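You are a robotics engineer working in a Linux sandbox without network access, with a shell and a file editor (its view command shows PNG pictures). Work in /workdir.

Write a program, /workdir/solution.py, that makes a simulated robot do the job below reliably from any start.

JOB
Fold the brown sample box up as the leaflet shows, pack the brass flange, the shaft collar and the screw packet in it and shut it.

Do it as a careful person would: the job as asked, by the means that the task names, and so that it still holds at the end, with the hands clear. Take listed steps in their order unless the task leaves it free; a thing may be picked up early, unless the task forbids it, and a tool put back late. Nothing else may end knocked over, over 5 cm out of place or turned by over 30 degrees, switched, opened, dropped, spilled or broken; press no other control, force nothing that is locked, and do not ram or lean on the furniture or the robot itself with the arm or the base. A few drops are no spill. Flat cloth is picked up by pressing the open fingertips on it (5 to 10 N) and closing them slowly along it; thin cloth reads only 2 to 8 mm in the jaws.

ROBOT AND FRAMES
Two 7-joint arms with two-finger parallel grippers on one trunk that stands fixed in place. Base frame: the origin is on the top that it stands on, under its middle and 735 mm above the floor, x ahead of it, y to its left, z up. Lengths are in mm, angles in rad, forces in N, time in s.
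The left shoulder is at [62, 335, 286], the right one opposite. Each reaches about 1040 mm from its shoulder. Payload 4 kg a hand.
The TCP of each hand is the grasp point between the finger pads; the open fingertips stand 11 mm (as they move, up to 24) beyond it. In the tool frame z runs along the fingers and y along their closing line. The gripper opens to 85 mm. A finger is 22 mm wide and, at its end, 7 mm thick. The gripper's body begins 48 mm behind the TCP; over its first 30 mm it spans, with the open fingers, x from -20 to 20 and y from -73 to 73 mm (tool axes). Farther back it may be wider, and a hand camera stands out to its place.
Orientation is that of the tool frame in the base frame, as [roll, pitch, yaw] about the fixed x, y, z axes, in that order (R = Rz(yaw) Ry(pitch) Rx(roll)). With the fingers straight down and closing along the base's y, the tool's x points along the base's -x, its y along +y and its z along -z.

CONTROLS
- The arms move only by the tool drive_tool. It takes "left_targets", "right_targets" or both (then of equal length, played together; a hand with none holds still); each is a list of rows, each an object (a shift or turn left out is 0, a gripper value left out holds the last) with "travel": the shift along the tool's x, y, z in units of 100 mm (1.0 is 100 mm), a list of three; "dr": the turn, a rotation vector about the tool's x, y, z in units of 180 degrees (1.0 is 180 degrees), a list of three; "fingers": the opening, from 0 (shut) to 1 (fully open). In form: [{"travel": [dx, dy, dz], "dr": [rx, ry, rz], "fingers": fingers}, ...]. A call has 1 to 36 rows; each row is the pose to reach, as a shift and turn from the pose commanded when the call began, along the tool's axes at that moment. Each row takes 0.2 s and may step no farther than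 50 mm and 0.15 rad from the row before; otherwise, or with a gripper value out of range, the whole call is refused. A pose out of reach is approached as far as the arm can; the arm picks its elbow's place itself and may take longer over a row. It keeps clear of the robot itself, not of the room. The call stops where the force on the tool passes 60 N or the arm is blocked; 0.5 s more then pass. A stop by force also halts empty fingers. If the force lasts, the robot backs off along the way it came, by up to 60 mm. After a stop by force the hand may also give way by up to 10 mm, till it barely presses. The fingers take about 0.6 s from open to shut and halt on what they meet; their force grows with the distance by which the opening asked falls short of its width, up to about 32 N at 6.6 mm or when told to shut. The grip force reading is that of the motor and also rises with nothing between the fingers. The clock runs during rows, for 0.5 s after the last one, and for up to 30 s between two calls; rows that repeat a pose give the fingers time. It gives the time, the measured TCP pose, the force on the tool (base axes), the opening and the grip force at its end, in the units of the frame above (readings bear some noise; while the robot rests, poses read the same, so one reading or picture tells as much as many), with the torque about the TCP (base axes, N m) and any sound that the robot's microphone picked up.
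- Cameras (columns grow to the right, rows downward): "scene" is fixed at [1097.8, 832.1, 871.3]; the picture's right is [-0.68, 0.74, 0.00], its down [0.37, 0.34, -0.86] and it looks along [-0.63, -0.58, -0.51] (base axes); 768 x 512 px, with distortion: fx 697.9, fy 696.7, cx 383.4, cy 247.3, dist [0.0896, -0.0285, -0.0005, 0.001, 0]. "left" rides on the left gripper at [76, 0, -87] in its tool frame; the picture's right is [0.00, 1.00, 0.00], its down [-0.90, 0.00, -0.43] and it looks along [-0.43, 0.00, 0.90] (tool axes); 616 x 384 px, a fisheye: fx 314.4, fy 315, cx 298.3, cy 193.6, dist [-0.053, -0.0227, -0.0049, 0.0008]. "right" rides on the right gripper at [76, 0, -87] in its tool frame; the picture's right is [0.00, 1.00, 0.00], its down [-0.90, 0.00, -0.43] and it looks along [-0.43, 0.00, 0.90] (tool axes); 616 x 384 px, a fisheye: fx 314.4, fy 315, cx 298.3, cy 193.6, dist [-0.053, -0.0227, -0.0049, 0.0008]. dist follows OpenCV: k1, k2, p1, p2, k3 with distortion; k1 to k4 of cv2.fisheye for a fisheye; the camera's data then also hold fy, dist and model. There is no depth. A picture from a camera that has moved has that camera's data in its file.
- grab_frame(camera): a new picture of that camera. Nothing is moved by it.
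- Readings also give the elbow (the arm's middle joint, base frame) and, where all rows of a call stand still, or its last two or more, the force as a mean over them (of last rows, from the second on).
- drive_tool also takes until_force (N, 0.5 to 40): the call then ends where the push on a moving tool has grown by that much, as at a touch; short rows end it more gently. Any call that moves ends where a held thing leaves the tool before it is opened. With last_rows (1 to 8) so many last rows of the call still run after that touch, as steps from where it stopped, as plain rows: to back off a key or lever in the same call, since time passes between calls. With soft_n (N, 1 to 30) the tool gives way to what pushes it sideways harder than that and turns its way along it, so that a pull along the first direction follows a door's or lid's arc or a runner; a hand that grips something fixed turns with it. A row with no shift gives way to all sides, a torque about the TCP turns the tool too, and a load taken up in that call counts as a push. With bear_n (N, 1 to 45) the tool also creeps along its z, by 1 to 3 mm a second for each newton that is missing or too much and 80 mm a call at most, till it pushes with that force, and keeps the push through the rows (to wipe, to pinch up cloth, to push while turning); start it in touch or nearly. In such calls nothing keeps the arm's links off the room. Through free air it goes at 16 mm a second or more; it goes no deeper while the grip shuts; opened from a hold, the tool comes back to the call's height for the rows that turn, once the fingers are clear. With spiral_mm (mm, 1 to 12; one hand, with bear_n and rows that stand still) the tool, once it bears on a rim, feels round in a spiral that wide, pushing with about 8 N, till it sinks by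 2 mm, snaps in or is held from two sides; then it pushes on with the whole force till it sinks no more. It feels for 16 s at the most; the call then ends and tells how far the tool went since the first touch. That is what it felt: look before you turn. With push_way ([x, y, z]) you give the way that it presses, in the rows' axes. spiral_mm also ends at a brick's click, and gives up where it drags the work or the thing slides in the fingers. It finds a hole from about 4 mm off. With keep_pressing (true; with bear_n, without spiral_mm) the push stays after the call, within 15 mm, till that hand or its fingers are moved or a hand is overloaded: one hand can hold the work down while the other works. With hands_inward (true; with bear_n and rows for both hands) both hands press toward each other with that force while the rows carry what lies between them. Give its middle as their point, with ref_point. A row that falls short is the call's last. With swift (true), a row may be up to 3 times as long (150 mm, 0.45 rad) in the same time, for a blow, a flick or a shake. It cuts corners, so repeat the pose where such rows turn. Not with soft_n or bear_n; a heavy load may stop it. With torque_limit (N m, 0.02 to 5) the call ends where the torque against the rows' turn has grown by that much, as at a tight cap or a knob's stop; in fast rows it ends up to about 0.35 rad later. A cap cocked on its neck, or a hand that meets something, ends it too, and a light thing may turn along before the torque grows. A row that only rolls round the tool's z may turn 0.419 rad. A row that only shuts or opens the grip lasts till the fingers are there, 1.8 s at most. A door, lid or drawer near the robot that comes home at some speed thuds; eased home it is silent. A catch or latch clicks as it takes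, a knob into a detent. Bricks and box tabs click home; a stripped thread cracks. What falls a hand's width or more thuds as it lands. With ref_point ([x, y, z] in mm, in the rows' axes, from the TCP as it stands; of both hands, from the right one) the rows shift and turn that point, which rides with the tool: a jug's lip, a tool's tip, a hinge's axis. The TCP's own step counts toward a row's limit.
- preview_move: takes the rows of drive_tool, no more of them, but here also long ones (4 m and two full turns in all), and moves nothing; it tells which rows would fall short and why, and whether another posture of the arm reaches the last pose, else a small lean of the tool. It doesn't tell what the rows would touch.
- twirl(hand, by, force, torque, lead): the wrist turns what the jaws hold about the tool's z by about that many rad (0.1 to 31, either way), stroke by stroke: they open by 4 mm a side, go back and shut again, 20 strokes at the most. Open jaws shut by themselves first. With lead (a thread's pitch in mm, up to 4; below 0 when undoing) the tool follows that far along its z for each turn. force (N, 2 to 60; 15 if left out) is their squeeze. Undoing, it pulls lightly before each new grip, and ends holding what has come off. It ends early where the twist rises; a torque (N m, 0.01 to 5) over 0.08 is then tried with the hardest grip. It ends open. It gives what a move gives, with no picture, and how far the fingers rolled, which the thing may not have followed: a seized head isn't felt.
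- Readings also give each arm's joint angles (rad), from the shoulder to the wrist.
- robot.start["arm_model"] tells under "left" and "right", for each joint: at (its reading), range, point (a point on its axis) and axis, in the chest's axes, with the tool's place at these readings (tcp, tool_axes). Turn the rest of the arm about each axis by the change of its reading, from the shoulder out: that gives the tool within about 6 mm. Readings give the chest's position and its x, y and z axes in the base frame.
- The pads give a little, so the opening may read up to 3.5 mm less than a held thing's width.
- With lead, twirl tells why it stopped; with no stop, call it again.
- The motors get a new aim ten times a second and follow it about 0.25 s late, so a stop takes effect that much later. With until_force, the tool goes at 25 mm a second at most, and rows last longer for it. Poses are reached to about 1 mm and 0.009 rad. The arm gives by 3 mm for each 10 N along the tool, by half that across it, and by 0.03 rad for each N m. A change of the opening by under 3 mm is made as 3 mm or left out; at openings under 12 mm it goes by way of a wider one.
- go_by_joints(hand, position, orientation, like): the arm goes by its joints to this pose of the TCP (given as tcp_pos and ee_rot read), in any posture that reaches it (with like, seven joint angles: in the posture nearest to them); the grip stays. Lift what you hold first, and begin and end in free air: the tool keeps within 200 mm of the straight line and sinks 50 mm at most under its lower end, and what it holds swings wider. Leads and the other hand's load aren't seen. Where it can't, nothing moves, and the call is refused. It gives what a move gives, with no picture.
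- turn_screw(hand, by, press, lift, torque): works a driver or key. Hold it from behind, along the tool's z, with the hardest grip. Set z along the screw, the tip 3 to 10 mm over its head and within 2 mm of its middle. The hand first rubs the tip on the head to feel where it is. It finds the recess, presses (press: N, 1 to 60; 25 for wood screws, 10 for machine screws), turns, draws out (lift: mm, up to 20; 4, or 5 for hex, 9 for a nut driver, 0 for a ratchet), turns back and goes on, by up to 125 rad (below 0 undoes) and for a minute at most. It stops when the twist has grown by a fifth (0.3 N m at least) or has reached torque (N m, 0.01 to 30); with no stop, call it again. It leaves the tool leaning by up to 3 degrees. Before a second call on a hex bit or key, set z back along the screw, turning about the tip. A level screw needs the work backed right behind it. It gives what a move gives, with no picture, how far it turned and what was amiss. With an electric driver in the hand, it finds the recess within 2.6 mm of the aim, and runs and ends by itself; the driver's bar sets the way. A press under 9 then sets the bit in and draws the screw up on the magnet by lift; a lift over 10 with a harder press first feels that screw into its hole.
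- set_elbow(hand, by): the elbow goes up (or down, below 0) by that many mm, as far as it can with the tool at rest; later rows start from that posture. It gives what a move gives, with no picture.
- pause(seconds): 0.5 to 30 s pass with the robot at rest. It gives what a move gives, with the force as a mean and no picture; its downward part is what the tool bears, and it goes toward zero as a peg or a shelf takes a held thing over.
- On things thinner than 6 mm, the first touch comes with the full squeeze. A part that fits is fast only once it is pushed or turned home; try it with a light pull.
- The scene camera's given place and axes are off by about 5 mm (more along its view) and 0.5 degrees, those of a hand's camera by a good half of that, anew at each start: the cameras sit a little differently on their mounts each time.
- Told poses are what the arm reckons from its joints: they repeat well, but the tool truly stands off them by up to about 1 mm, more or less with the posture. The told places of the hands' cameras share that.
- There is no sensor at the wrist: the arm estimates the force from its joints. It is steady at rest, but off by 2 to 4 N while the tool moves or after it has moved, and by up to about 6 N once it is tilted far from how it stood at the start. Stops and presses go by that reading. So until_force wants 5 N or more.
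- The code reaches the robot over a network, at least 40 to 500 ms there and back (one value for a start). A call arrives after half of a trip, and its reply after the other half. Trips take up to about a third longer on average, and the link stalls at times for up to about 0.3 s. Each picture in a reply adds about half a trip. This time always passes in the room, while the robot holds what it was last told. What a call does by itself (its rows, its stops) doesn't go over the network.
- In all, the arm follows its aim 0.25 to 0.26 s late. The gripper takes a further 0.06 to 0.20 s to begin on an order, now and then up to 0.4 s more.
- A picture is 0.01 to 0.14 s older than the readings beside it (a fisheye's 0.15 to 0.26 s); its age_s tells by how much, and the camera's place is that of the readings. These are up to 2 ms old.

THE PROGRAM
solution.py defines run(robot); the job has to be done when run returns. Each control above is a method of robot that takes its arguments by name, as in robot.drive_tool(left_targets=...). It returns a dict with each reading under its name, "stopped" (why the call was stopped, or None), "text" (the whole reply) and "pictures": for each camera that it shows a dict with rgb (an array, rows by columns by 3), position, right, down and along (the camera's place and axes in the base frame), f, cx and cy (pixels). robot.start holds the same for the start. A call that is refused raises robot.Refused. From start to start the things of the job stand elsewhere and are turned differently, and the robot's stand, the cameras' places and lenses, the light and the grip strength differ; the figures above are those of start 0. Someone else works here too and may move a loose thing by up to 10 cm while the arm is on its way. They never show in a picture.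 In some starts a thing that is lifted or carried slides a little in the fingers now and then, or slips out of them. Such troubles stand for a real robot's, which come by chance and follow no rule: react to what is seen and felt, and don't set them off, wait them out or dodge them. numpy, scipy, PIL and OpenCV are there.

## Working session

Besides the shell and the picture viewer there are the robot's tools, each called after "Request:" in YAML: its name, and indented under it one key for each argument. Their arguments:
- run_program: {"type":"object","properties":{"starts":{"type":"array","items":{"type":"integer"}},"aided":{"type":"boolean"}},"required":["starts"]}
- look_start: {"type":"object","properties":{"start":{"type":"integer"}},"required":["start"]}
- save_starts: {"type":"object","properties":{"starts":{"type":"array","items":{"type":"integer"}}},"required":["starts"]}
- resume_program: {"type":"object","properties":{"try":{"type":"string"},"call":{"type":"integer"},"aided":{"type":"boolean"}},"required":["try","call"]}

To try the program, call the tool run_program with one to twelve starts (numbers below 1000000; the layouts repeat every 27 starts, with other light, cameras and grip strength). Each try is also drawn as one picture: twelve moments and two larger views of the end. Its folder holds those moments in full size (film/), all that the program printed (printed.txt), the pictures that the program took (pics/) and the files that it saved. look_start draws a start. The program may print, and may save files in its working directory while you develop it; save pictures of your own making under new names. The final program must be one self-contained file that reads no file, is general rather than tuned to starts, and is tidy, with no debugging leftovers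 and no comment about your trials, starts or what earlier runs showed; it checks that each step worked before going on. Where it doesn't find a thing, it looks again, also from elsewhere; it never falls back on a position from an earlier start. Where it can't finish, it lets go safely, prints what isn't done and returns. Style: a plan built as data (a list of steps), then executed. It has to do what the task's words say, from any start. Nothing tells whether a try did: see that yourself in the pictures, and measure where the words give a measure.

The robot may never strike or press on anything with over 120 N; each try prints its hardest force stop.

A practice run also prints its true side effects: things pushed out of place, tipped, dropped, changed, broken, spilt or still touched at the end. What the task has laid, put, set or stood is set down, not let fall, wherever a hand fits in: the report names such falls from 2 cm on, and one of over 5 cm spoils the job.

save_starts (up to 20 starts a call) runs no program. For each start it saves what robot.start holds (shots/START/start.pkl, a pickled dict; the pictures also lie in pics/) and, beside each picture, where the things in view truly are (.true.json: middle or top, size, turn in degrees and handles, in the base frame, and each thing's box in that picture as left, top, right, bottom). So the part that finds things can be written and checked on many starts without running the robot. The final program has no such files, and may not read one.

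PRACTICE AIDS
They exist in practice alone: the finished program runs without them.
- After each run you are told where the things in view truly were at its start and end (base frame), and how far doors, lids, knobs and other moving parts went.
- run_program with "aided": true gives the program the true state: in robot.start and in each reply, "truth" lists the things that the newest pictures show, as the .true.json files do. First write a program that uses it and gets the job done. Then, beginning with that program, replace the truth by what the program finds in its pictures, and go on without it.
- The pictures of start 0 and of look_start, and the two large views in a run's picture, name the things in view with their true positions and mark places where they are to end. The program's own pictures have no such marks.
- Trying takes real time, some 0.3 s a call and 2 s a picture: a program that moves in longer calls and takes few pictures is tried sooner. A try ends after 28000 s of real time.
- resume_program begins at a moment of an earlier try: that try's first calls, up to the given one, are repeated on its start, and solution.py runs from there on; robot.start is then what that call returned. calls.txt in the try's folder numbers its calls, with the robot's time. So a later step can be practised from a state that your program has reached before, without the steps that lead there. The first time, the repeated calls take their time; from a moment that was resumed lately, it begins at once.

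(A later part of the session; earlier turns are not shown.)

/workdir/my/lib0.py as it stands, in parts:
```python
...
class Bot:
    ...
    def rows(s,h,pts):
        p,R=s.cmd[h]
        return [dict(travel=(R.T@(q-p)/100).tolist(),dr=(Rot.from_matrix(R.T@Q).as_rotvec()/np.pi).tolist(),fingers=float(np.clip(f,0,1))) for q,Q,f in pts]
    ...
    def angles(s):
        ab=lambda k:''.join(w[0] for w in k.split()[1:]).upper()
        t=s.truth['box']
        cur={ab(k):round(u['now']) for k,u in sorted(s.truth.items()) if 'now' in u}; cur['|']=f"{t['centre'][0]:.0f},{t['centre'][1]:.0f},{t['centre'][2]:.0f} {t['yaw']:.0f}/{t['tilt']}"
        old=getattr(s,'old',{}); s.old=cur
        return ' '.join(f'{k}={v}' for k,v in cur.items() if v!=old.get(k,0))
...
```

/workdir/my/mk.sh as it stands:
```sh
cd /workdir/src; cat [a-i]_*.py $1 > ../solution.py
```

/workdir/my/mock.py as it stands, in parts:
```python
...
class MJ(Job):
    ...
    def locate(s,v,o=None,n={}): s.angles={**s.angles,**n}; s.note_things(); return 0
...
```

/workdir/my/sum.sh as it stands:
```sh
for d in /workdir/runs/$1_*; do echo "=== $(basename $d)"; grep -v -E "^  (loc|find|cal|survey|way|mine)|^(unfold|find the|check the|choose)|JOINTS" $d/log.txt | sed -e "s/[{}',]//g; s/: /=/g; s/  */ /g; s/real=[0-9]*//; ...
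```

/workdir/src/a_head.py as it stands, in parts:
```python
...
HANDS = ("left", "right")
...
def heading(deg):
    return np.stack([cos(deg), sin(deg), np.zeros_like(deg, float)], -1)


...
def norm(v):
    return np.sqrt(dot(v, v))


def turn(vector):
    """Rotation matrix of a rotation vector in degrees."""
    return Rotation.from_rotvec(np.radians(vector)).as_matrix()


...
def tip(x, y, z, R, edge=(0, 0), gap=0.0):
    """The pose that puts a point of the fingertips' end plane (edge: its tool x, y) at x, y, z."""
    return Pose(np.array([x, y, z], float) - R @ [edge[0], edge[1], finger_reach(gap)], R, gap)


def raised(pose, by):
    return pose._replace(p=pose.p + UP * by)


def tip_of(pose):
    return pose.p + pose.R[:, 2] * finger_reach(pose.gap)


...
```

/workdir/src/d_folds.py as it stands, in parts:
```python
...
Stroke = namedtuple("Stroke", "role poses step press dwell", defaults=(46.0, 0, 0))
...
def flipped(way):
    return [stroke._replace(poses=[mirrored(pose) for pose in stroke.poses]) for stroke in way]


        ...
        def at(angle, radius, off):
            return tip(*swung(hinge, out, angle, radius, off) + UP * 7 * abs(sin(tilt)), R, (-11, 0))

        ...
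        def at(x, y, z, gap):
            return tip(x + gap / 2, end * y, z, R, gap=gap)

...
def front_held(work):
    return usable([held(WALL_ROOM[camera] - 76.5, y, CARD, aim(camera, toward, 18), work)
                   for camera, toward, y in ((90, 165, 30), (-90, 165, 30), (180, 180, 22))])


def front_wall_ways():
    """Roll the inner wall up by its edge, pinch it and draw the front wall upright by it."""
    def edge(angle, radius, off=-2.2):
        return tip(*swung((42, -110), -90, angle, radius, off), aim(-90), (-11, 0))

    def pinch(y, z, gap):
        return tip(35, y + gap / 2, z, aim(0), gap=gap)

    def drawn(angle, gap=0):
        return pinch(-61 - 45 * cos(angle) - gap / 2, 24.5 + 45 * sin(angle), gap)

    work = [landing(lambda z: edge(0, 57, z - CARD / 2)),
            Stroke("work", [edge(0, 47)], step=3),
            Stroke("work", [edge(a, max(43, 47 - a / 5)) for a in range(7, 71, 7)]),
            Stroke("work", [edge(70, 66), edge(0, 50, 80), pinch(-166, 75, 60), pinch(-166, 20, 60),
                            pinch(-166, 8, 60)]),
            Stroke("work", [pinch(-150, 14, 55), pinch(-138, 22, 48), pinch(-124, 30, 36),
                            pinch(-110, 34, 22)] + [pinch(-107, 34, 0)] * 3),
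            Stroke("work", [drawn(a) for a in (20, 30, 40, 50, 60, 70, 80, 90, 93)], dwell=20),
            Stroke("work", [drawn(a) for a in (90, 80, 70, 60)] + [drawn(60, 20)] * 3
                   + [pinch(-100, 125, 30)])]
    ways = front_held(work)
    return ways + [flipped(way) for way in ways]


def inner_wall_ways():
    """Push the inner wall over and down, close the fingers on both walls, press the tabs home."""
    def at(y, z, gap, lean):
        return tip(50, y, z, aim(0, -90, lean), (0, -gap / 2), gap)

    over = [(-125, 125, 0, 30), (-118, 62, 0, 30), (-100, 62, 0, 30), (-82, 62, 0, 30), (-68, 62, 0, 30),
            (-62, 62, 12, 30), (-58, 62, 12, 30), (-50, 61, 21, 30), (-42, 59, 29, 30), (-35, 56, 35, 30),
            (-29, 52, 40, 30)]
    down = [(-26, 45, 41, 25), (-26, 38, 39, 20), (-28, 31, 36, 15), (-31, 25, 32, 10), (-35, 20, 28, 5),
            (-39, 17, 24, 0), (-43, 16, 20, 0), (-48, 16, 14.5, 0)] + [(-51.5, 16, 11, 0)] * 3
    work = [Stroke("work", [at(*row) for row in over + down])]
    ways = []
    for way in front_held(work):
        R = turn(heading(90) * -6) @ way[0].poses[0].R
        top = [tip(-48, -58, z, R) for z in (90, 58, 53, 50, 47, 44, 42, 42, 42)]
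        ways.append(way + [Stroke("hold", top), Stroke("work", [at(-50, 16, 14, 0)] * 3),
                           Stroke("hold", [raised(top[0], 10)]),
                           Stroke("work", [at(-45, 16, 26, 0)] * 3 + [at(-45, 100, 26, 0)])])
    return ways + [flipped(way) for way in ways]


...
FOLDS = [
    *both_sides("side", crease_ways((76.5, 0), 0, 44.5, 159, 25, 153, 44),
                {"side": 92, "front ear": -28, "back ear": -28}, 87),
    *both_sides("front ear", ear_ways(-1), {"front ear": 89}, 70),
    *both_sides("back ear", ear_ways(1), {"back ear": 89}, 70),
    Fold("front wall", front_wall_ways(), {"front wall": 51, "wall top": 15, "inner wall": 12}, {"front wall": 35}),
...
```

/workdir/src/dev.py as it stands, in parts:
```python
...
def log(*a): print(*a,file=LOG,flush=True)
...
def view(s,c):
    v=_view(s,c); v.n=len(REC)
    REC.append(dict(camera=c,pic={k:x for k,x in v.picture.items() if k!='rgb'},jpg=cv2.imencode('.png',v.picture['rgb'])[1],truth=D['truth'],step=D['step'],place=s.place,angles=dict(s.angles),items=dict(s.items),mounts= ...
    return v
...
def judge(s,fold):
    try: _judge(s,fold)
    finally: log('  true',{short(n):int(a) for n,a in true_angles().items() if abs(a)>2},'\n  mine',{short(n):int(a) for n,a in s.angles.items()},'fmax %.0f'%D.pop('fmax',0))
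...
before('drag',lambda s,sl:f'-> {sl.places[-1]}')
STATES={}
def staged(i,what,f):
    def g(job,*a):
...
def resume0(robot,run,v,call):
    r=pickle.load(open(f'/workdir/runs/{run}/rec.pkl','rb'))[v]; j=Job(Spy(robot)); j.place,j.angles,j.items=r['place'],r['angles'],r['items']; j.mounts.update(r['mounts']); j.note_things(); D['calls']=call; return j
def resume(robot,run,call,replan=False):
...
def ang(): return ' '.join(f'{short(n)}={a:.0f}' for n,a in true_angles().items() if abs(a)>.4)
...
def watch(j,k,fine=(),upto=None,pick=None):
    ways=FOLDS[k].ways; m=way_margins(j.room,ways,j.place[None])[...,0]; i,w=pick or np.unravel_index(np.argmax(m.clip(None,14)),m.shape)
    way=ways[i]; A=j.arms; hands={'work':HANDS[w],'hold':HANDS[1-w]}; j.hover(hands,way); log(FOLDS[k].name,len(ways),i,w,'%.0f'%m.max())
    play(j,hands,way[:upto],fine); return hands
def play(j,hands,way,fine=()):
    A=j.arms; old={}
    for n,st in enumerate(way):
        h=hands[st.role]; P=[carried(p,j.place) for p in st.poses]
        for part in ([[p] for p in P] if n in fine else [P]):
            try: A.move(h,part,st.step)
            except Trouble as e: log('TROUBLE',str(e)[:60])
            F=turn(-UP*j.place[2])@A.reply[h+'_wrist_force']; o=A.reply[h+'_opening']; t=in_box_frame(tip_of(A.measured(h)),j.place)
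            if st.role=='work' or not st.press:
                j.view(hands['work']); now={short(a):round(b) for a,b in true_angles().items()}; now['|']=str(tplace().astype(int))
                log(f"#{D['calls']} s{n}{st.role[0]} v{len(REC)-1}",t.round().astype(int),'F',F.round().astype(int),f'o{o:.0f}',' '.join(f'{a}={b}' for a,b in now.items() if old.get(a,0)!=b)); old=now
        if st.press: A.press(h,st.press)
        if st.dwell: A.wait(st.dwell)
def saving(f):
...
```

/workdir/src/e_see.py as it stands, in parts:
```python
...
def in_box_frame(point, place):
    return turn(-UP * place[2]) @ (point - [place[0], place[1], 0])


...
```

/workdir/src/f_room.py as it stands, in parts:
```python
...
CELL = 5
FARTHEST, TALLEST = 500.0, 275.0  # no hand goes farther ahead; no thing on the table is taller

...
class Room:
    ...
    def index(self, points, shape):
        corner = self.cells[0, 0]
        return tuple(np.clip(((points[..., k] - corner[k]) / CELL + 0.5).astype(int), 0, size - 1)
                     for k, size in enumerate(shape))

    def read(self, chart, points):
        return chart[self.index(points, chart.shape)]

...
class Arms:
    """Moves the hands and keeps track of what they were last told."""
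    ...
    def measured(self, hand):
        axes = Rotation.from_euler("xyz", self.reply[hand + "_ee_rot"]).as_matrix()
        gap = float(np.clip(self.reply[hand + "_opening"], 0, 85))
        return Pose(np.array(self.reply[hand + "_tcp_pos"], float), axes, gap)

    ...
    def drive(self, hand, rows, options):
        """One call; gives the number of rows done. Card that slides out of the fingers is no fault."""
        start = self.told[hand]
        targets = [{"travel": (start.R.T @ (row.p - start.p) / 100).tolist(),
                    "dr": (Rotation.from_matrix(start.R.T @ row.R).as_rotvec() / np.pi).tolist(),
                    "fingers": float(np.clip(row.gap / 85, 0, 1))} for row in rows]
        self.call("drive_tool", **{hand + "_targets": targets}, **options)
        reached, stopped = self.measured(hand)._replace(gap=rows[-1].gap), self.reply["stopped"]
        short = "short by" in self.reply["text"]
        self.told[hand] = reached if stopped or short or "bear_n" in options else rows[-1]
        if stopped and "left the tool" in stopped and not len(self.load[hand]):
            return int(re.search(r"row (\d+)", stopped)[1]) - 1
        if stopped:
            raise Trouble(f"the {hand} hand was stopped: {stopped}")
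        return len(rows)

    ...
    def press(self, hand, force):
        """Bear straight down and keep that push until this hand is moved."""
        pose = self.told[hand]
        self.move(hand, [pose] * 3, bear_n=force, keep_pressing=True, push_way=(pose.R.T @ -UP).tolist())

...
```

View /workdir/my/a.png

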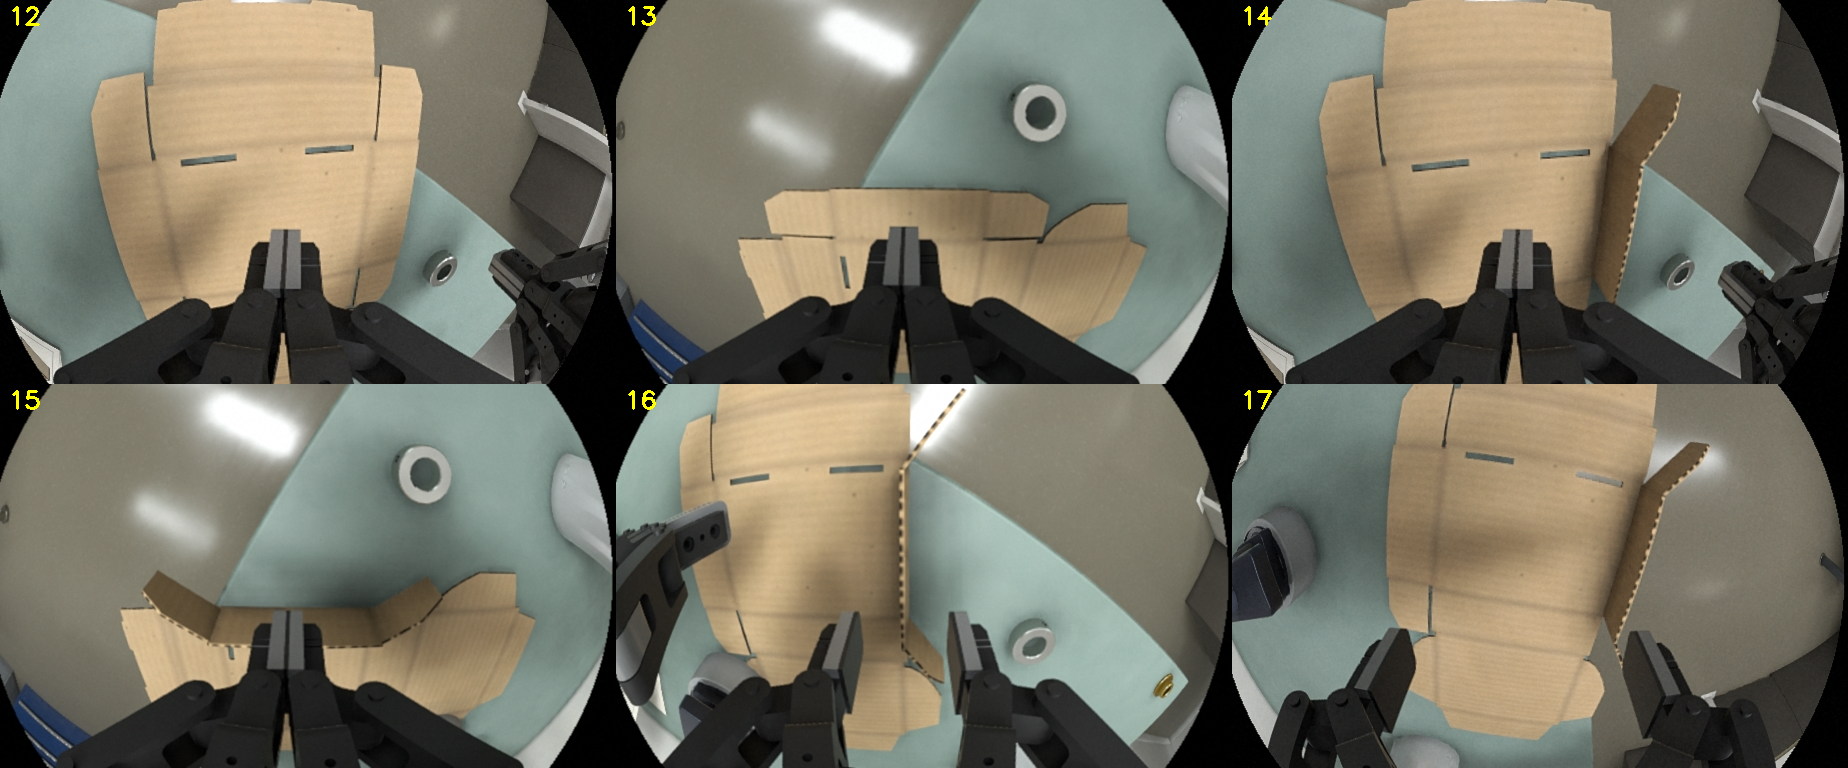

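```bash
cd /workdir; sh my/sum.sh 053 150 | head -150
```

```text
=== 053_start0
 go_by_joints left [-0.62 0.11 -0.01 1.7 -0.0 1.33 -0.6]
 go_by_joints right [-0.58 0.12 0.04 1.7 -0.0 1.34 -0.61]
right side [call 30 t=63 ]
 transfer 30 flange right lean 30 w 28 [ 96. -222. 75.] -> [ 260. -520. 30.]
 drag 43 -> [200. -20. 120.]
 true lfe=-34 ls=93 lbe=-34 
left side [call 69 t=175 ]
 slide 69 right -76 n=5 -> [260. -40. 160.]
 HEARD 76 heard=thud
 true lfe=-34 rs=-48 ls=89 lbe=-34 
 TROUBLE 129 the box is not to be seen
left side [call 131 t=340 ]
 TROUBLE 164 the box is not to be seen
=== 053_start1
 go_by_joints right [-0.54 0.11 0.08 1.7 -0.01 1.34 -0.6]
 go_by_joints left [-0.63 0.11 -0.01 1.7 0.0 1.33 -0.61]
right side [call 31 t=62 ]
 transfer 31 collar right lean 0 w 40 [260. -76. 0.] -> [ 300. -440. 0.]
 transfer 46 flange right lean 30 w 28 [ 130. -200. 45.] -> [ 200. -400. 330.]
 drag 60 -> [220. 140. 80.]
 true rfe=-36 rs=93 rbe=-36 
left side [call 87 t=198 ]
 slide 87 right 76 n=13 -> [260. -60. 160.]
 true rfe=-36 lfe=-43 rs=89 ls=95 rbe=-36 lbe=-43 
 TROUBLE 121 the left side stands at 80 degrees only
left side [call 125 t=290 ]
 true rfe=-36 lfe=-43 rs=89 ls=95 rbe=-36 lbe=-43 
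 TROUBLE 141 the left side stands at 77 degrees only
=== 053_start24
right side [call 30 t=65 ]
 transfer 30 flange right lean 0 w 28 [ 330. -128. 30.] -> [ 340. -340. 0.]
 transfer 43 collar right lean 20 w 40 [ 106. -182. 75.] -> [ 300. -440. 0.]
 true rfe=-22 rs=89 rbe=-22 
left side [call 72 t=183 ]
 slide 72 right 76 n=9 -> [260. -60. 160.]
 true rfe=-22 rs=89 rbe=-22 lfe=-42 ls=95 lbe=-42 
right front ear [call 105 t=274 ]
 true rs=89 rbe=-22 lfe=-42 ls=94 lbe=-42 
 TROUBLE 119 the right front ear stands at 3 degrees only
right front ear [call 123 t=304 ]
 transfer 123 flange right lean 0 w 28 [ 340. -340. 0.] -> [120. -40. 0.]
 TROUBLE 128 the brass flange is not rightly in the fingers
=== 053_start3
right side [call 30 t=62 ]
 transfer 30 packet left lean 10 w 36 [236.6 215.1 264.8] -> [300. 460. 210.]
 transfer 45 flange right lean 10 w 28 [ 172. -148. 60.] -> [ 280. -180. 0.]
 true lfe=-24 ls=90 lbe=-24 
left side [call 75 t=180 ]
 slide 75 left -76 n=10 -> [260. 60. 20.]
 true rfe=-42 rs=95 lfe=-24 ls=89 rbe=-42 lbe=-24 
 TROUBLE 105 the right side stands at 79 degrees only
left side [call 109 t=267 ]
 true rfe=-42 rs=95 lfe=-24 ls=89 rbe=-42 lbe=-24 
 TROUBLE 124 the right side stands at 78 degrees only
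=== 053_start5
 go_by_joints left [-0.54 0.11 0.09 1.7 -0.01 1.33 -0.59]
 go_by_joints right [-0.59 0.11 0.03 1.7 -0.0 1.33 -0.6]
right side [call 29 t=65 ]
 transfer 29 flange right lean 10 w 28 [ 260. -202. 30.] -> [ 300. -440. 0.]
 STOP 37 drive_tool stopped in row 5 (right hand)=the held thing left the tool; the commanded pose is now the
 TROUBLE 37 the right hand was stopped=stopped in row 5 (right hand)=the held thing left the tool; t
right side [call 39 t=106 ]
 transfer 39 collar right lean 30 w 40 [ 176. -246. 45.] -> [ 300. -440. 60.]
 drag 51 -> [160. -80. 110.]
 drag 62 -> [180. -60. 100.]
 true lfe=-26 ls=90 lbe=-26 
left side [call 88 t=217 ]
 slide 88 left -76 n=7 -> [260. -40. 160.]
 true rfe=-16 rs=88 lfe=-26 ls=89 lbe=-26 rbe=-16 
right front ear [call 121 t=302 ]
 true rfe=2 rs=88 lfe=-26 ls=89 lbe=-26 rbe=-16 
 TROUBLE 136 the right front ear stands at 10 degrees only
right front ear [call 140 t=339 ]
 transfer 140 flange right lean 10 w 28 [ 284. -332.6 0. ] -> [ 280. -540. 0.]
 TROUBLE 142 the brass flange has been moved
=== 053_start9
 go_by_joints right [-0.61 0.11 0.0 1.7 -0.0 1.33 -0.61]
 go_by_joints left [-0.59 0.11 0.03 1.7 -0.0 1.33 -0.61]
right side [call 31 t=70 ]
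 transfer 31 packet left lean 20 w 36 [244.5 314.7 250.7] -> [260. 520. 0.]
 transfer 45 flange right lean 10 w 28 [110. -68. 0.] -> [ 220. -180. 30.]
 drag 58 -> [200. 80. 100.]
 true lfe=-23 ls=89 lbe=-23 
left side [call 85 t=215 ]
 slide 85 right -76 n=9 -> [260. 60. 20.]
 true rfe=-42 lfe=-23 rs=95 ls=89 rbe=-42 lbe=-23 
 TROUBLE 120 the right side stands at 76 degrees only
left side [call 124 t=322 ]
 true rfe=-42 lfe=-22 rs=95 ls=89 rbe=-42 lbe=-22 
 TROUBLE 139 the right side stands at 77 degrees only
```

```bash
cd /workdir; cat > src/x1.py <<'E'
@saving
def run(robot):
    j,i=resume(robot,'053_start24',105); j.locate([j.view(h) for h in HANDS]) if 0 else None
    watch(j,2,fine=(2,),upto=3)
E
sh my/mk.sh "dev.py x1.py"; grep -n -A12 "right front ear \[call 105" runs/053_start24/log.txt | cut -c1-200; cat my/last.sh
```

```text
31:fold the right front ear [call 105 t=274 real=292]
32-  way 105 5 left margin 35
33-  loc 110 v24 [256.7 -60.7 162.5] err [-0.3  0.3  0.5] moved 0.5  261/2/0.19
34-  loc 119 v26 [266.2 -86.2 167.2] err [0.2 0.8 0.2] moved 29.6  275/5/0.29 297/0/0.20
35-  true {'rs': 89, 'rbe': -22, 'lfe': -42, 'ls': 94, 'lbe': -42} 
36-  mine {'rs': 89, 'rfe': 2, 'rbe': -23, 'ls': 95, 'lfe': -42, 'lbe': -43} fmax 31
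37-  TROUBLE 119 the right front ear stands at 3 degrees only
38-fold the right front ear [call 123 t=304 real=320]
39-  transfer 123 flange right lean 0 w 28 [ 340. -340.    0.] -> [120. -40.   0.]
40-  find 125 v27 flange [ 340. -338.    0.] err [0. 2.] 
41-  TROUBLE 128 the brass flange is not rightly in the fingers
ls -d /workdir/runs/* | sort -t/ -k4 -n | tail -1
```

Request:
resume_program:
  try: "053_start24"
  call: 105
  aided: true

```text
start 24: the program ran to its end; ended at 318 s after 45 calls; force stops 0; side effects: sample box is still touched; sample box right front ear is still touched; picture: runs/054_start24/film.png
truly, at the start (base frame, mm): brown sample box middle [193.0, 45.0, 2.0], turned 78.0 degrees; brass flange middle [331.0, -127.0, 9.0], turned -163.0 degrees; brown sample box inside top [191.0, 46.0, 3.0], turned 78.0 degrees; shaft collar middle [108.0, -179.0, 9.0], turned -173.0 degrees; screw packet middle [186.0, 287.0, 9.0], turned -5.0 degrees; brown sample box right front ear middle [298.0, 124.0, 2.0], turned to -0.0 degrees (shut 90.0, open 0.0); brown sample box inner wall middle [325.0, 17.0, 2.0], turned to 0.0 degrees (shut 90.0, open 0.0); brown sample box left front ear middle [257.0, -70.0, 2.0], turned to -0.0 degrees (shut 90.0, open 0.0); brown sample box wall top middle [300.0, 22.0, 2.0], turned to -0.0 degrees (shut 90.0, open 0.0); brown sample box front wall middle [275.0, 28.0, 2.0], turned to -0.0 degrees (shut 90.0, open 0.0); brown sample box right side middle [213.0, 142.0, 2.0], turned to -0.0 degrees (shut 90.0, open 0.0); brown sample box left side middle [172.0, -52.0, 2.0], turned to -0.0 degrees (shut 90.0, open 0.0)
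truly, at the end (base frame, mm): brown sample box middle [272.0, -92.0, 2.0], turned 164.0 degrees; brass flange middle [340.0, -340.0, 9.0], turned 166.0 degrees; brown sample box inside top [271.0, -94.0, 3.0], turned 164.0 degrees; shaft collar middle [301.0, -440.0, 9.0], turned 112.0 degrees; screw packet middle [186.0, 287.0, 9.0], turned -5.0 degrees; brown sample box right front ear middle [237.0, 8.0, 18.0], turned to 0.2 degrees (shut 90.0, open 0.0); brown sample box left side middle [343.0, -113.0, 24.0], turned to 95.1 degrees (shut 90.0, open 0.0); brown sample box front wall middle [295.0, -11.0, 2.0], turned to 0.0 degrees (shut 90.0, open 0.0); brown sample box right side middle [213.0, -75.0, 18.0], turned to 131.8 degrees (shut 90.0, open 0.0); brown sample box left front ear middle [384.0, -42.0, 26.0], turned to -42.2 degrees (shut 90.0, open 0.0); brown sample box wall top middle [302.0, 13.0, 2.0], turned to -0.3 degrees (shut 90.0, open 0.0); brown sample box inner wall middle [310.0, 38.0, 2.0], turned to 0.4 degrees (shut 90.0, open 0.0); brown sample box back wall middle [248.0, -173.0, 2.0], turned to 0.1 degrees (shut 90.0, open 0.0); brown sample box left back ear middle [338.0, -192.0, 25.0], turned to -42.3 degrees (shut 90.0, open 0.0); brown sample box right back ear middle [183.0, -152.0, 25.0], turned to -22.3 degrees (shut 90.0, open 0.0); brown sample box lid middle [226.0, -249.0, 2.0], turned to -0.0 degrees (shut 90.0, open 0.0)
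truly, parts that move: brown sample box right front ear turns from 90 (shut) to 0 (open) degrees: -0 at the start, -43.2 to 10.6 on the way, 0.2 at the end; brown sample box inner wall turns from 90 (shut) to 0 (open) degrees: 0 at the start, 0 to 3.3 on the way, 0.4 at the end; brown sample box left front ear turns from 90 (shut) to 0 (open) degrees: -0 at the start, -74.2 to 0.1 on the way, -42.2 at the end; brown sample box wall top turns from 90 (shut) to 0 (open) degrees: -0 at the start, -0.3 to 2.2 on the way, -0.3 at the end; brown sample box front wall turns from 90 (shut) to 0 (open) degrees: -0 at the start, -7.3 to 0.3 on the way, 0 at the end; brown sample box right side turns from 90 (shut) to 0 (open) degrees: -0 at the start, -0 to 150.1 on the way, 131.8 at the end; brown sample box left side turns from 90 (shut) to 0 (open) degrees: -0 at the start, -0 to 159.3 on the way, 95.1 at the end; brown sample box left back ear turns from 90 (shut) to 0 (open) degrees: 0 at the start, -74.2 to 0.2 on the way, -42.3 at the end
```

```bash
cd /workdir; cat runs/054*/log.txt | cut -c1-150
```

```text
right front ear 10 5 0 35
#112 s1w v0 [114 -88   0] F [14  5 25] o0 rfe=-15 rs=89 rbe=-22 lfe=-42 ls=95 lbe=-42 |=[257 -61 162]
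#114 s2w v1 [106 -91   0] F [13  5 24] o0 rfe=-4 rs=88
#116 s2w v2 [101 -92   0] F [11  4 25] o0 rfe=0 rs=93
#118 s2w v3 [ 97 -94   0] F [11  6 20] o0 rfe=2 rs=97
#120 s2w v4 [ 93 -98   0] F [10  9 21] o0 rfe=4 rs=99
#122 s2w v5 [  88 -103    0] F [ 7  8 17] o0 rfe=7 rs=101
#124 s2w v6 [  84 -107    0] F [ 7  7 15] o0 rfe=8 rs=100
#126 s2w v7 [  83 -108    0] F [10  7 16] o0 rfe=9
#128 s2w v8 [  81 -109    0] F [13  3 16] o0 rfe=10 |=[258 -60 162]
#130 s2w v9 [  78 -109    0] F [17 -3 19] o0 rs=101 |=[260 -61 161]
#132 s2w v10 [  70 -109    1] F [  6 -11  17] o9 iw=1 wt=2 rs=118 fw=-4 bw=1 |=[261 -62 161]
#134 s2w v11 [  69 -108    0] F [  7 -17  20] o18 iw=2 rs=126 fw=-6 bw=2 |=[262 -62 161]
#136 s2w v12 [  69 -104    1] F [ 11 -20  20] o27 rfe=11 iw=3 rs=129 fw=-7 |=[262 -64 161]
#138 s2w v13 [ 67 -95   1] F [  8 -16  20] o36 rfe=10 |=[266 -74 161]
#140 s2w v14 [ 67 -90   1] F [  9 -19  21] o45 |=[268 -80 161]
#142 s2w v15 [ 69 -83   1] F [  6 -19  19] o54 |=[270 -86 162]
#144 s2w v16 [ 68 -78   1] F [  8 -21  21] o54 rs=130 |=[271 -91 163]
#146 s2w v17 [ 67 -63   1] F [  4 -10  17] o55 rfe=5 iw=2 wt=1 fw=-4 bw=1 |=[272 -92 164]
#148 s2w v18 [ 69 -56   0] F [ 2 -7 13] o56 rfe=0 iw=0 wt=0 rs=131 fw=0 bw=0
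#150 s2w v19 [ 71 -49   0] F [ 0 -5 11] o55 rs=132
```

```bash
cd /workdir; grep -n -i -E "bear|cmd|sync" my/lib0.py | cut -c1-220 | head -30; sed -n 60,75p runs/054_start24/calls.txt | cut -c1-200; grep -n bear runs/054_start24/calls.txt | cut -c1-200
```

```text
24:        s.r=Count(robot); s.last=robot.start; s.cmd={}; s.grip={}; s.truth={}
26:            s.cmd[h]=s.meas(h); s.grip[h]=s.last[h+'_opening']/85.
38:        p,R=s.cmd[h]; g=s.grip[h]; out=[]
48:        p,R=s.cmd[h]
58:                q,Q,f=P[h][i:i+36][-1]; s.cmd[h]=(q,Q); s.grip[h]=f
62:                if rep['stopped'] or kw.get('bear_n') or kw.get('soft_n') or np.linalg.norm(m-q)>12: s.cmd[h]=(m,M)
70:        p,R=s.cmd[h]
75:        s.cmd[h]=s.meas(h); print(f'#{s.n} joints',h,s.cmd[h][0],rep[h+'_joint angles'],rep['stopped'],s.extra(rep)); return rep
91:        n=int(np.abs(q-q0).max()/0.1)+2; p0=s.cmd[h][0]; way=[]
96:        if np.linalg.norm(s.meas(h)[0]-s.cmd[h][0])>1.5:
97:            s.cmd[h]=s.meas(h); rep=s.move(**{h:[(p,R)]},v=0)
60 139.4 s grab_frame
61 139.8 s grab_frame
62 142.0 s drive_tool
63 143.3 s drive_tool
64 145.5 s drive_tool
65 147.3 s drive_tool
66 151.0 s drive_tool
67 153.0 s drive_tool
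68 178.8 s pause
69 181.4 s drive_tool
70 182.8 s drive_tool
71 183.0 s grab_frame
72 183.5 s grab_frame
73 186.2 s drive_tool
74 188.3 s drive_tool
75 188.6 s grab_frame
```

```bash
cd /workdir; python - <<'E'
import re
p='src/f_room.py'; s=open(p).read()
old=s[s.index('        short = "short by" in self.reply["text"]'):s.index('        if stopped and "left the tool"')]
new='''        drifted = tip_of(reached)[2] > FREE_AIR and norm(reached.p - rows[-1].p) > 1
        astray = stopped or drifted or "bear_n" in options or "short by" in self.reply["text"]
        self.told[hand] = reached if astray else rows[-1]
'''
s=s.replace(old,new)
s=s.replace('''FARTHEST, TALLEST =''','''FREE_AIR = 80.0  # fingertips this high bear on nothing, so the hand is where it was told to be
FARTHEST, TALLEST =''')
open(p,'w').write(s)
p='src/dev.py'; s=open(p).read()
s=s.replace("STATES={}\n",'''_drive=Arms.drive
def drive(s,h,rows,o):
    n=_drive(s,h,rows,o); m=s.measured(h); d=m.p-rows[-1].p; a=norm(Rotation.from_matrix(m.R.T@rows[-1].R).as_rotvec(degrees=True))
    if tip_of(m)[2]>80 and (norm(d)>1 or a>.7): log('  mine sync',D['calls'],h,d,'%.1f'%a)
    return n
Arms.drive=drive
STATES={}
''')
open(p,'w').write(s)
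E
cat > src/x1.py <<'E'
@saving
def run(robot):
    j,i=resume(robot,'053_start24',105)
    for k in range(2,8):
        watch(j,k,fine=(3,) if k==7 else ())
        try: j.judge(k)
        except Trouble as e: log('TROUBLE',e)
E
sh my/mk.sh "dev.py x1.py"
```

```text
(no output)
```

Request:
resume_program:
  try: "053_start24"
  call: 105
  aided: true

```text
start 24: the program ran to its end; ended at 534 s after 140 calls; force stops 0; side effects: none; picture: runs/055_start24/film.png
truly, at the start (base frame, mm): brown sample box middle [193.0, 45.0, 2.0], turned 78.0 degrees; brass flange middle [331.0, -127.0, 9.0], turned -163.0 degrees; brown sample box inside top [191.0, 46.0, 3.0], turned 78.0 degrees; shaft collar middle [108.0, -179.0, 9.0], turned -173.0 degrees; screw packet middle [186.0, 287.0, 9.0], turned -5.0 degrees; brown sample box right front ear middle [298.0, 124.0, 2.0], turned to -0.0 degrees (shut 90.0, open 0.0); brown sample box inner wall middle [325.0, 17.0, 2.0], turned to 0.0 degrees (shut 90.0, open 0.0); brown sample box left front ear middle [257.0, -70.0, 2.0], turned to -0.0 degrees (shut 90.0, open 0.0); brown sample box wall top middle [300.0, 22.0, 2.0], turned to -0.0 degrees (shut 90.0, open 0.0); brown sample box front wall middle [275.0, 28.0, 2.0], turned to -0.0 degrees (shut 90.0, open 0.0); brown sample box right side middle [213.0, 142.0, 2.0], turned to -0.0 degrees (shut 90.0, open 0.0); brown sample box left side middle [172.0, -52.0, 2.0], turned to -0.0 degrees (shut 90.0, open 0.0)
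truly, at the end (base frame, mm): brown sample box middle [264.0, -79.0, 2.0], turned 172.0 degrees; brass flange middle [340.0, -340.0, 9.0], turned 166.0 degrees; brown sample box inside top [264.0, -81.0, 3.0], turned 172.0 degrees; shaft collar middle [301.0, -440.0, 9.0], turned 112.0 degrees; screw packet middle [186.0, 287.0, 9.0], turned -5.0 degrees; brown sample box right back ear middle [205.0, -130.0, 24.0], turned to 88.9 degrees (shut 90.0, open 0.0); brown sample box left back ear middle [306.0, -144.0, 23.0], turned to 88.9 degrees (shut 90.0, open 0.0); brown sample box inner wall middle [273.0, -10.0, 55.0], turned to 55.8 degrees (shut 90.0, open 0.0); brown sample box right side middle [188.0, -69.0, 24.0], turned to 89.8 degrees (shut 90.0, open 0.0); brown sample box left side middle [339.0, -89.0, 24.0], turned to 91.7 degrees (shut 90.0, open 0.0); brown sample box back wall middle [253.0, -163.0, 2.0], turned to -0.0 degrees (shut 90.0, open 0.0); brown sample box right front ear middle [224.0, -14.0, 24.0], turned to 88.9 degrees (shut 90.0, open 0.0); brown sample box wall top middle [276.0, 9.0, 41.0], turned to 41.7 degrees (shut 90.0, open 0.0); brown sample box left front ear middle [319.0, -27.0, 23.0], turned to 88.5 degrees (shut 90.0, open 0.0); brown sample box front wall middle [274.0, -4.0, 19.0], turned to 52.3 degrees (shut 90.0, open 0.0); brown sample box lid middle [242.0, -241.0, 2.0], turned to -0.0 degrees (shut 90.0, open 0.0)
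truly, parts that move: brown sample box right front ear turns from 90 (shut) to 0 (open) degrees: -0 at the start, -22.3 to 167.1 on the way, 88.9 at the end; brown sample box inner wall turns from 90 (shut) to 0 (open) degrees: 0 at the start, -1.9 to 95.8 on the way, 55.8 at the end; brown sample box left front ear turns from 90 (shut) to 0 (open) degrees: -0 at the start, -42.3 to 164.3 on the way, 88.5 at the end; brown sample box wall top turns from 90 (shut) to 0 (open) degrees: -0 at the start, -0 to 78.5 on the way, 41.7 at the end; brown sample box front wall turns from 90 (shut) to 0 (open) degrees: -0 at the start, -0.2 to 90.6 on the way, 52.3 at the end; brown sample box right side turns from 90 (shut) to 0 (open) degrees: -0 at the start, -0 to 90.3 on the way, 89.8 at the end; brown sample box left side turns from 90 (shut) to 0 (open) degrees: -0 at the start, -0 to 95.3 on the way, 91.7 at the end; brown sample box right back ear turns from 90 (shut) to 0 (open) degrees: -22.4 at the start, -22.4 to 165.7 on the way, 88.9 at the end
```

```bash
cd /workdir; cat runs/055*/log.txt | sed "s/[{}',]//g; s/: /=/g; s/  */ /g" | cut -c1-130
```

```text
 mine sync 106 left [ 0.8 0.4 -13.3] 0.5
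 mine sync 108 right [ 1. -0.1 -11.2] 0.3
right front ear 10 5 0 35
#114 s1w v0 [110 -90 5] F [1 2 0] o0 rfe=-22 rs=90 rbe=-22 lfe=-42 ls=95 lbe=-42 |=[257 -61 162]
#116 s2w v1 [ 74 -47 9] F [0 0 0] o52 rfe=130 rs=88
#118 s3w v2 [ 73 -35 9] F [ 0 -1 0] o12 rfe=167
#120 s4w v3 [ 65 -34 100] F [2 0 0] o20 rfe=90 rs=90
 mine sync 121 right [-0.3 -0.4 -5. ] 0.3
#122 s5h v4 [-34 0 94] F [2 1 0] o0 
 loc 124 v6 [257.2 -60.5 162.5] err [0.2 0.5 0.5] moved 0.5 327/0/0.19 328/0/0.19
 true rfe=90 rs=90 rbe=-22 lfe=-42 ls=95 lbe=-42 
 mine rs=89 rfe=91 rbe=-22 ls=95 lfe=-42 lbe=-43 fmax 12
 mine sync 125 right [ 1.4 -0.2 -0.9] 0.3
 mine sync 126 left [ 0.4 0.2 -2.8] 0.6
left front ear 10 0 0 21
#133 s1w v7 [-109 -90 6] F [-1 1 1] o0 rfe=90 rs=90 rbe=-22 lfe=-26 ls=95 lbe=-42 |=[257 -61 162]
#135 s2w v8 [-72 -47 10] F [ 2 -1 2] o51 lfe=128 ls=90
#137 s3w v9 [-72 -34 11] F [-1 1 0] o13 lfe=164
#139 s4w v10 [-65 -35 101] F [1 0 0] o20 lfe=88 ls=92
 mine sync 140 right [-0. -0.4 -5. ] 0.3
#141 s5h v11 [35 0 94] F [ 1 0 -1] o0 
 loc 143 v13 [256.9 -60.9 162.2] err [-0.1 0.1 0.2] moved 0.8 298/0/0.21 296/0/0.21
 true rfe=90 rs=89 rbe=-22 lfe=88 ls=91 lbe=-42 
 mine rs=89 rfe=91 rbe=-22 ls=92 lfe=89 lbe=-43 fmax 19
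 mine sync 144 right [-0.9 -0.4 1.4] 0.3
 mine sync 145 left [0. 0.9 0.4] 0.4
right back ear 10 5 0 35
#151 s1w v14 [110 91 4] F [ 1 -1 0] o0 rfe=90 rs=90 rbe=-22 lfe=88 ls=92 lbe=-42 |=[257 -61 162]
#153 s2w v15 [73 48 8] F [-1 1 1] o51 rbe=128 |=[257 -60 162]
#155 s3w v16 [73 35 9] F [2 1 0] o12 rs=88 rbe=166
 mine sync 156 left [-0.4 -0. -1.4] 0.3
#157 s4w v17 [65 35 99] F [ 1 -1 1] o20 rs=90 rbe=89
 mine sync 158 right [ 0.7 -0.5 -5.8] 0.5
#159 s5h v18 [-35 0 93] F [1 1 2] o0 
 loc 161 v20 [257.2 -59.6 162.2] err [0.2 0.4 0.2] moved 1.4 328/0/0.18 333/0/0.18
 true rfe=90 rs=90 rbe=89 lfe=88 ls=91 lbe=-42 
 mine rs=90 rfe=91 rbe=92 ls=92 lfe=90 lbe=-43 fmax 11
left back ear 10 0 1 28
#168 s1w v21 [-109 90 4] F [2 0 0] o0 rfe=90 rs=90 rbe=89 lfe=88 ls=92 lbe=-26 |=[257 -60 162]
#170 s2w v22 [-72 47 9] F [0 1 0] o52 ls=90 lbe=129
#172 s3w v23 [-72 35 10] F [1 0 1] o12 ls=91 lbe=166
 mine sync 173 right [-0.7 0.7 0.7] 0.3
#174 s4w v24 [-64 34 101] F [1 2 1] o20 ls=92 lbe=89 |=[256 -61 162]
 mine sync 175 left [-0.2 0.6 -6. ] 0.2
#176 s5h v25 [35 0 93] F [0 1 1] o0 |=[256 -60 162]
 loc 178 v27 [256.5 -59.5 162.1] err [0.5 0.5 0.1] moved 0.7 302/1/0.18 306/1/0.18
 true rfe=90 rs=90 rbe=89 lfe=88 ls=92 lbe=89 
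 mine rs=89 rfe=91 rbe=91 ls=93 lfe=90 lbe=91 fmax 18
 mine sync 179 left [ 0.7 -0.4 0.7] 0.4
front wall 6 5 0 28
#186 s1w v28 [ -42 -178 0] F [ 3 -1 3] o0 rfe=90 rs=90 rbe=89 lfe=88 ls=92 lbe=89 |=[257 -60 162]
#188 s2w v29 [ -43 -170 0] F [ 0 -6 2] o0 
#190 s3w v30 [ -43 -140 44] F [ 1 -7 8] o0 iw=52 wt=18 |=[256 -61 162]
#192 s4w v31 [ -35 -135 8] F [1 0 2] o60 iw=23 wt=5
#194 s5w v32 [ -35 -110 34] F [ 0 -5 0] o3 iw=64 wt=18 fw=10
#196 s6w v33 [-35 -58 75] F [ 3 -5 14] o3 iw=-2 wt=2 fw=91 lfe=90
 mine sync 198 left [-0. -0. -1.1] 0.1
#199 s7w v34 [-35 -85 124] F [1 1 1] o30 iw=18 wt=7 fw=52 lfe=89 |=[257 -61 162]
 mine sync 200 right [ -0.2 1. -10.7] 0.3
#201 s8h v35 [35 21 89] F [ 2 1 -1] o0 
 loc 203 v37 [256.4 -60.7 161.5] err [-0.6 0.3 -0.5] moved 1.9 286/3/0.23 285/3/0.23
 true rfe=90 iw=18 wt=6 rs=90 fw=51 rbe=89 lfe=88 ls=92 lbe=89 
 mine rs=89 rfe=91 rbe=91 ls=93 lfe=90 lbe=90 fw=50 wt=14 iw=11 fmax 31
inner wall 6 4 0 28
#210 s1w v38 [-50 -55 18] F [0 0 5] o16 rfe=90 iw=89 wt=78 rs=90 fw=89 rbe=89 lfe=90 ls=92 lbe=89 |=[257 -61 162]
 mine sync 211 right [ -0.4 0.4 -10.2] 0.2
#212 s2h v39 [13 30 89] F [-2 -1 0] o0 iw=92 wt=76 |=[256 -61 162]
#214 s3h v40 [ 48 -58 90] F [ 1 1 -1] o0 iw=94 wt=75 fw=90
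#216 s3h v41 [ 47 -58 58] F [1 1 0] o0 
#218 s3h v42 [ 47 -58 53] F [ 2 -1 0] o0 iw=95
#220 s3h v43 [ 47 -58 51] F [ 2 -3 2] o0 iw=96 wt=74
#222 s3h v44 [ 47 -58 50] F [ 2 -2 8] o0 
#224 s3h v45 [ 47 -59 50] F [ 3 -1 15] o0 iw=95 wt=75 fw=89
#226 s3h v46 [ 47 -59 50] F [ 3 -1 20] o0 
#228 s3h v47 [ 47 -59 50] F [ 3 -1 20] o0 
#230 s3h v48 [ 47 -59 50] F [ 3 -1 20] o0 
#232 s4w v49 [-50 -56 16] F [0 1 1] o15 |=[257 -61 162]
#234 s5h v50 [ 48 -58 100] F [ 1 -2 -2] o0 |=[257 -60 162]
#236 s6w v51 [-50 -58 101] F [0 0 1] o26 rfe=89 iw=84 wt=64 fw=86 bw=2 |=[270 -53 161]
 loc 245 v55 [264.3 -77.8 172.3] err [0.3 1.2 0.3] moved 32.9 52/132/0.67 84/137/0.69 247/50/0.34 353/0/0.22
 true rfe=88 iw=55 wt=41 rs=89 fw=52 rbe=88 lfe=88 ls=91 lbe=88 
 mine rs=89 rfe=91 rbe=91 ls=92 lfe=90 lbe=90 fw=54 wt=49 iw=47 fmax 25
TROUBLE the front wall stands at 54 degrees only
```

```bash
cd /workdir; ls my; cat my/e14.py | cut -c1-250; for r in 031 032; do echo == $r; tail -32 runs/${r}_*/log.txt | cut -c1-170; done
```

```text
a.png
b.png
cam.py
clear.py
e1.py
e10.py
e11.py
e12.py
e13.py
e14.py
e15.py
e16.py
e17.py
e18.py
e19.py
e2.py
e20.py
e21.py
e22.py
e23.py
e3.py
e4.py
e5.py
e6.py
e7.py
e8.py
e9.py
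kin.py
last.sh
ld.py
leaf1.png
lg.sh
lib0.py
m1.png
m2.png
m3.png
mk.sh
mock.py
mont.py
off.py
ops.py
patch.py
sum.sh
t1.py
t2.py
t3.py
t4.py
t5.py
t6.py
t7.py
t8.py
t9.py
top.py
vw.py
BASE=98
def run(robot):
    j=Job(robot); b=j.b; h='left'; x=42
    def I(y,z,w,l): Q=j.R(0,-90,l); return j.P(x,y,z,Q,(0,np.sign(Q[:,1]@j.D(90))*w/2),g=w/85)
    j.mv(h,[I(-30,110,55,15),I(-62,95,55,30)],v=0)
    j.mv(h,[I(-58,75,55,30),I(-52,64,55,30)])
    j.mv(h,[I(-36,60,53,30),I(-21,55,50,30)])
    j.mv(h,[I(-20,47,48,25),I(-21,40,45,20)])
    j.mv(h,[I(-23,33,42,15),I(-26,27,38,10)])
    j.mv(h,[I(-30,21,33,5),I(-35,17,28,0)])
    j.mv(h,[I(-39,16,24,0)]*2)
    j.mv(h,[I(-43,16,20,0)]*2)
    j.mv(h,[I(-48,16,14,0)]*2)
    j.mv(h,[I(-54,16,7,0)]*3)
    j.mv(h,[I(-58,16,0,0)]*3)
    j.mv(h,[I(-45,16,26,0)]*3+[I(-45,90,26,0)]); b.shot(h)
== 031
#100 l [ 41.5 -86.1  66.4]   F [ 0 -3  0] o56   FW=49 IW=35 LBE=89 LFE=89 LS=87 RBE=88 RFE=89 RS=88 WT=66 |=237,-1,1 83/0
#101 l [ 41.5 -57.3  61.1] err [-0.5 -4.6  1.3] rot 1.1 F [ 0 -8 -1] o54   FW=72 IW=40 WT=60
#102 l [ 41.7 -53.3  54.2] err [-0.3 -4.1  2.4]  F [ 3 -8  3] o48   FW=70 IW=60 LS=89 RS=89 WT=59 |=236,-1,1 84/0
#103 l [ 41.8 -48.6  49.3] err [-0.2 -0.1  4.1]  F [ 2 -2 10] o41 c21  FW=78 IW=102 LFE=91 LS=90 RFE=91 RS=90 WT=26 |=235,-1,1 84/0
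#104 l [ 41.6 -48.8  39.9]   F [2 0 1] o26 c7 ['stopped in row 2 (left hand): the held thing left the tool; the commanded pose is now the measured one'] FW=87 IW=104 LFE=
#105 l [ 41.7 -50.7  39. ]   F [1 1 2] o24 c9  FW=88 LFE=90 RFE=90 WT=54
#106 l [ 41.8 -51.8  39.3]   F [1 2 1] o20 c11  FW=89 IW=106 LS=89 WT=57
#107 l [ 42.3 -53.9  39.2]   F [2 2 1] o14 c13  FW=90 IW=111 WT=60
#108 l [ 42.3 -56.   39. ] err [ 0.3  1.5 -0.9]  F [1 3 2] o10 c15  IW=116 WT=64
#109 l [ 42.1 -56.3  39. ] err [ 0.1  1.7 -1. ]  F [2 3 2] o9 c15  RS=89 |=236,-1,1 83/0
#110 l [ 42.4 -58.2 112.7]   F [ 0 -2  1] o26   FW=52 IW=64 LFE=89 LS=87 RFE=89 RS=88 WT=37 |=236,-2,1 83/0
== 032
#113 r [-53.4 -58.   78.2]   F [1 0 0]  c18  FW=90 IW=116 LBE=89 LFE=90 LS=89 RBE=88 RFE=90 RS=89 WT=64 |=237,-1,2 83/0
#114 r [-53.  -57.6  76. ] err [0.2 0.4 3.4]  F [ 0  0 11]  c17  IW=112 WT=68
#115 r [-52.9 -57.4  74.9] err [0.3 0.6 5.3]  F [-2  3 18]  c16  IW=102 WT=78
#116 r [-53.1 -57.5  74.2] err [0.1 0.5 7.6]  F [-4  3 24]  c16  IW=101 WT=79
#117 r [-53.2 -57.6  74. ] err [ 0.   0.4 10.4]  F [-4  3 31]  c16 ['heard: click, click'] IW=100 WT=80 |=237,-1,2 83/1
#118 r [-53.2 -57.8  73.8] err [ 0.1  0.2 13.2]  F [-5  4 40]  c17  |=237,-1,3 84/1
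#119 l [ 41.6 -57.8  40.1] err [-0.4 -1.8  0.3]  F [ 1 -4  2] o12 c15  BW=-1 FW=89 IW=88 WT=92 |=236,-1,3 84/1
#120 l [ 41.9 -55.1  40.1]   F [ 1 -4  1] o16 c15  LS=90 RS=90 WT=93
#121 l [ 41.7 -57.1  40.2]   F [ 0 -5  1] o12 c15  FW=90 IW=87 |=236,-1,2 84/1
#122 r [-53.7 -57.4  88.9] err [ -0.5   0.6 -13.7]  F [-1 -1  1]    BW=0 FW=89 WT=92 |=235,-2,2 85/0
#123 l [ 41.7 -58.  113.2]   F [ 1 -2  1] o26 c14  
```

```bash
cd /workdir; python - <<'E'
p='src/d_folds.py'; s=open(p).read()
old=s[s.index('    down = [(-26, 45'):s.index('    return ways + [flipped(way) for way in ways]\n\n\ndef lid_ways')]
new='''    down = [(-26, 45, 41, 25), (-26, 38, 39, 20), (-28, 31, 36, 15), (-31, 23, 32, 10), (-35, 16, 28, 5),
            (-39, 11, 24, 0), (-43, 9, 20, 0), (-49, 9, 14, 0), (-54, 9, 7, 0)] + [(-58.5, 9, 0, 0)] * 3
    work = [Stroke("work", [at(*row) for row in over + down])]
    ways = []
    for way in front_held(work):
        R = turn(heading(90) * -6) @ way[0].poses[0].R
        top = [tip(-48, -58, z, R) for z in (90, 62, 56, 53)]
        ways.append(way + [Stroke("hold", top, press=32), Stroke("work", [at(-52, 9, 13, 0)] * 4),
                           Stroke("hold", [raised(top[0], 10)]),
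                           Stroke("work", [at(-45, 9, 26, 0)] * 3 + [at(-45, 100, 26, 0)])])
'''
s=s.replace(old,new); open(p,'w').write(s)
p='src/dev.py'; s=open(p).read()
s=s.replace("        if st.press: A.press(h,st.press)\n","        if st.press: A.press(h,st.press); j.view(h) if n else 0; log('  pressed',in_box_frame(tip_of(A.measured(h)),j.place),A.reply[h+'_wrist_force'],ang() if n else '')\n")
open(p,'w').write(s)
E
cat > src/x1.py <<'E'
@saving
def run(robot):
    j=resume0(robot,'055_start24',37,203); j.angles.update(FOLDS[6].angles); j.locate([j.view(h) for h in HANDS])
    watch(j,7)
E
sh my/mk.sh "dev.py x1.py"
```

```text
(no output)
```

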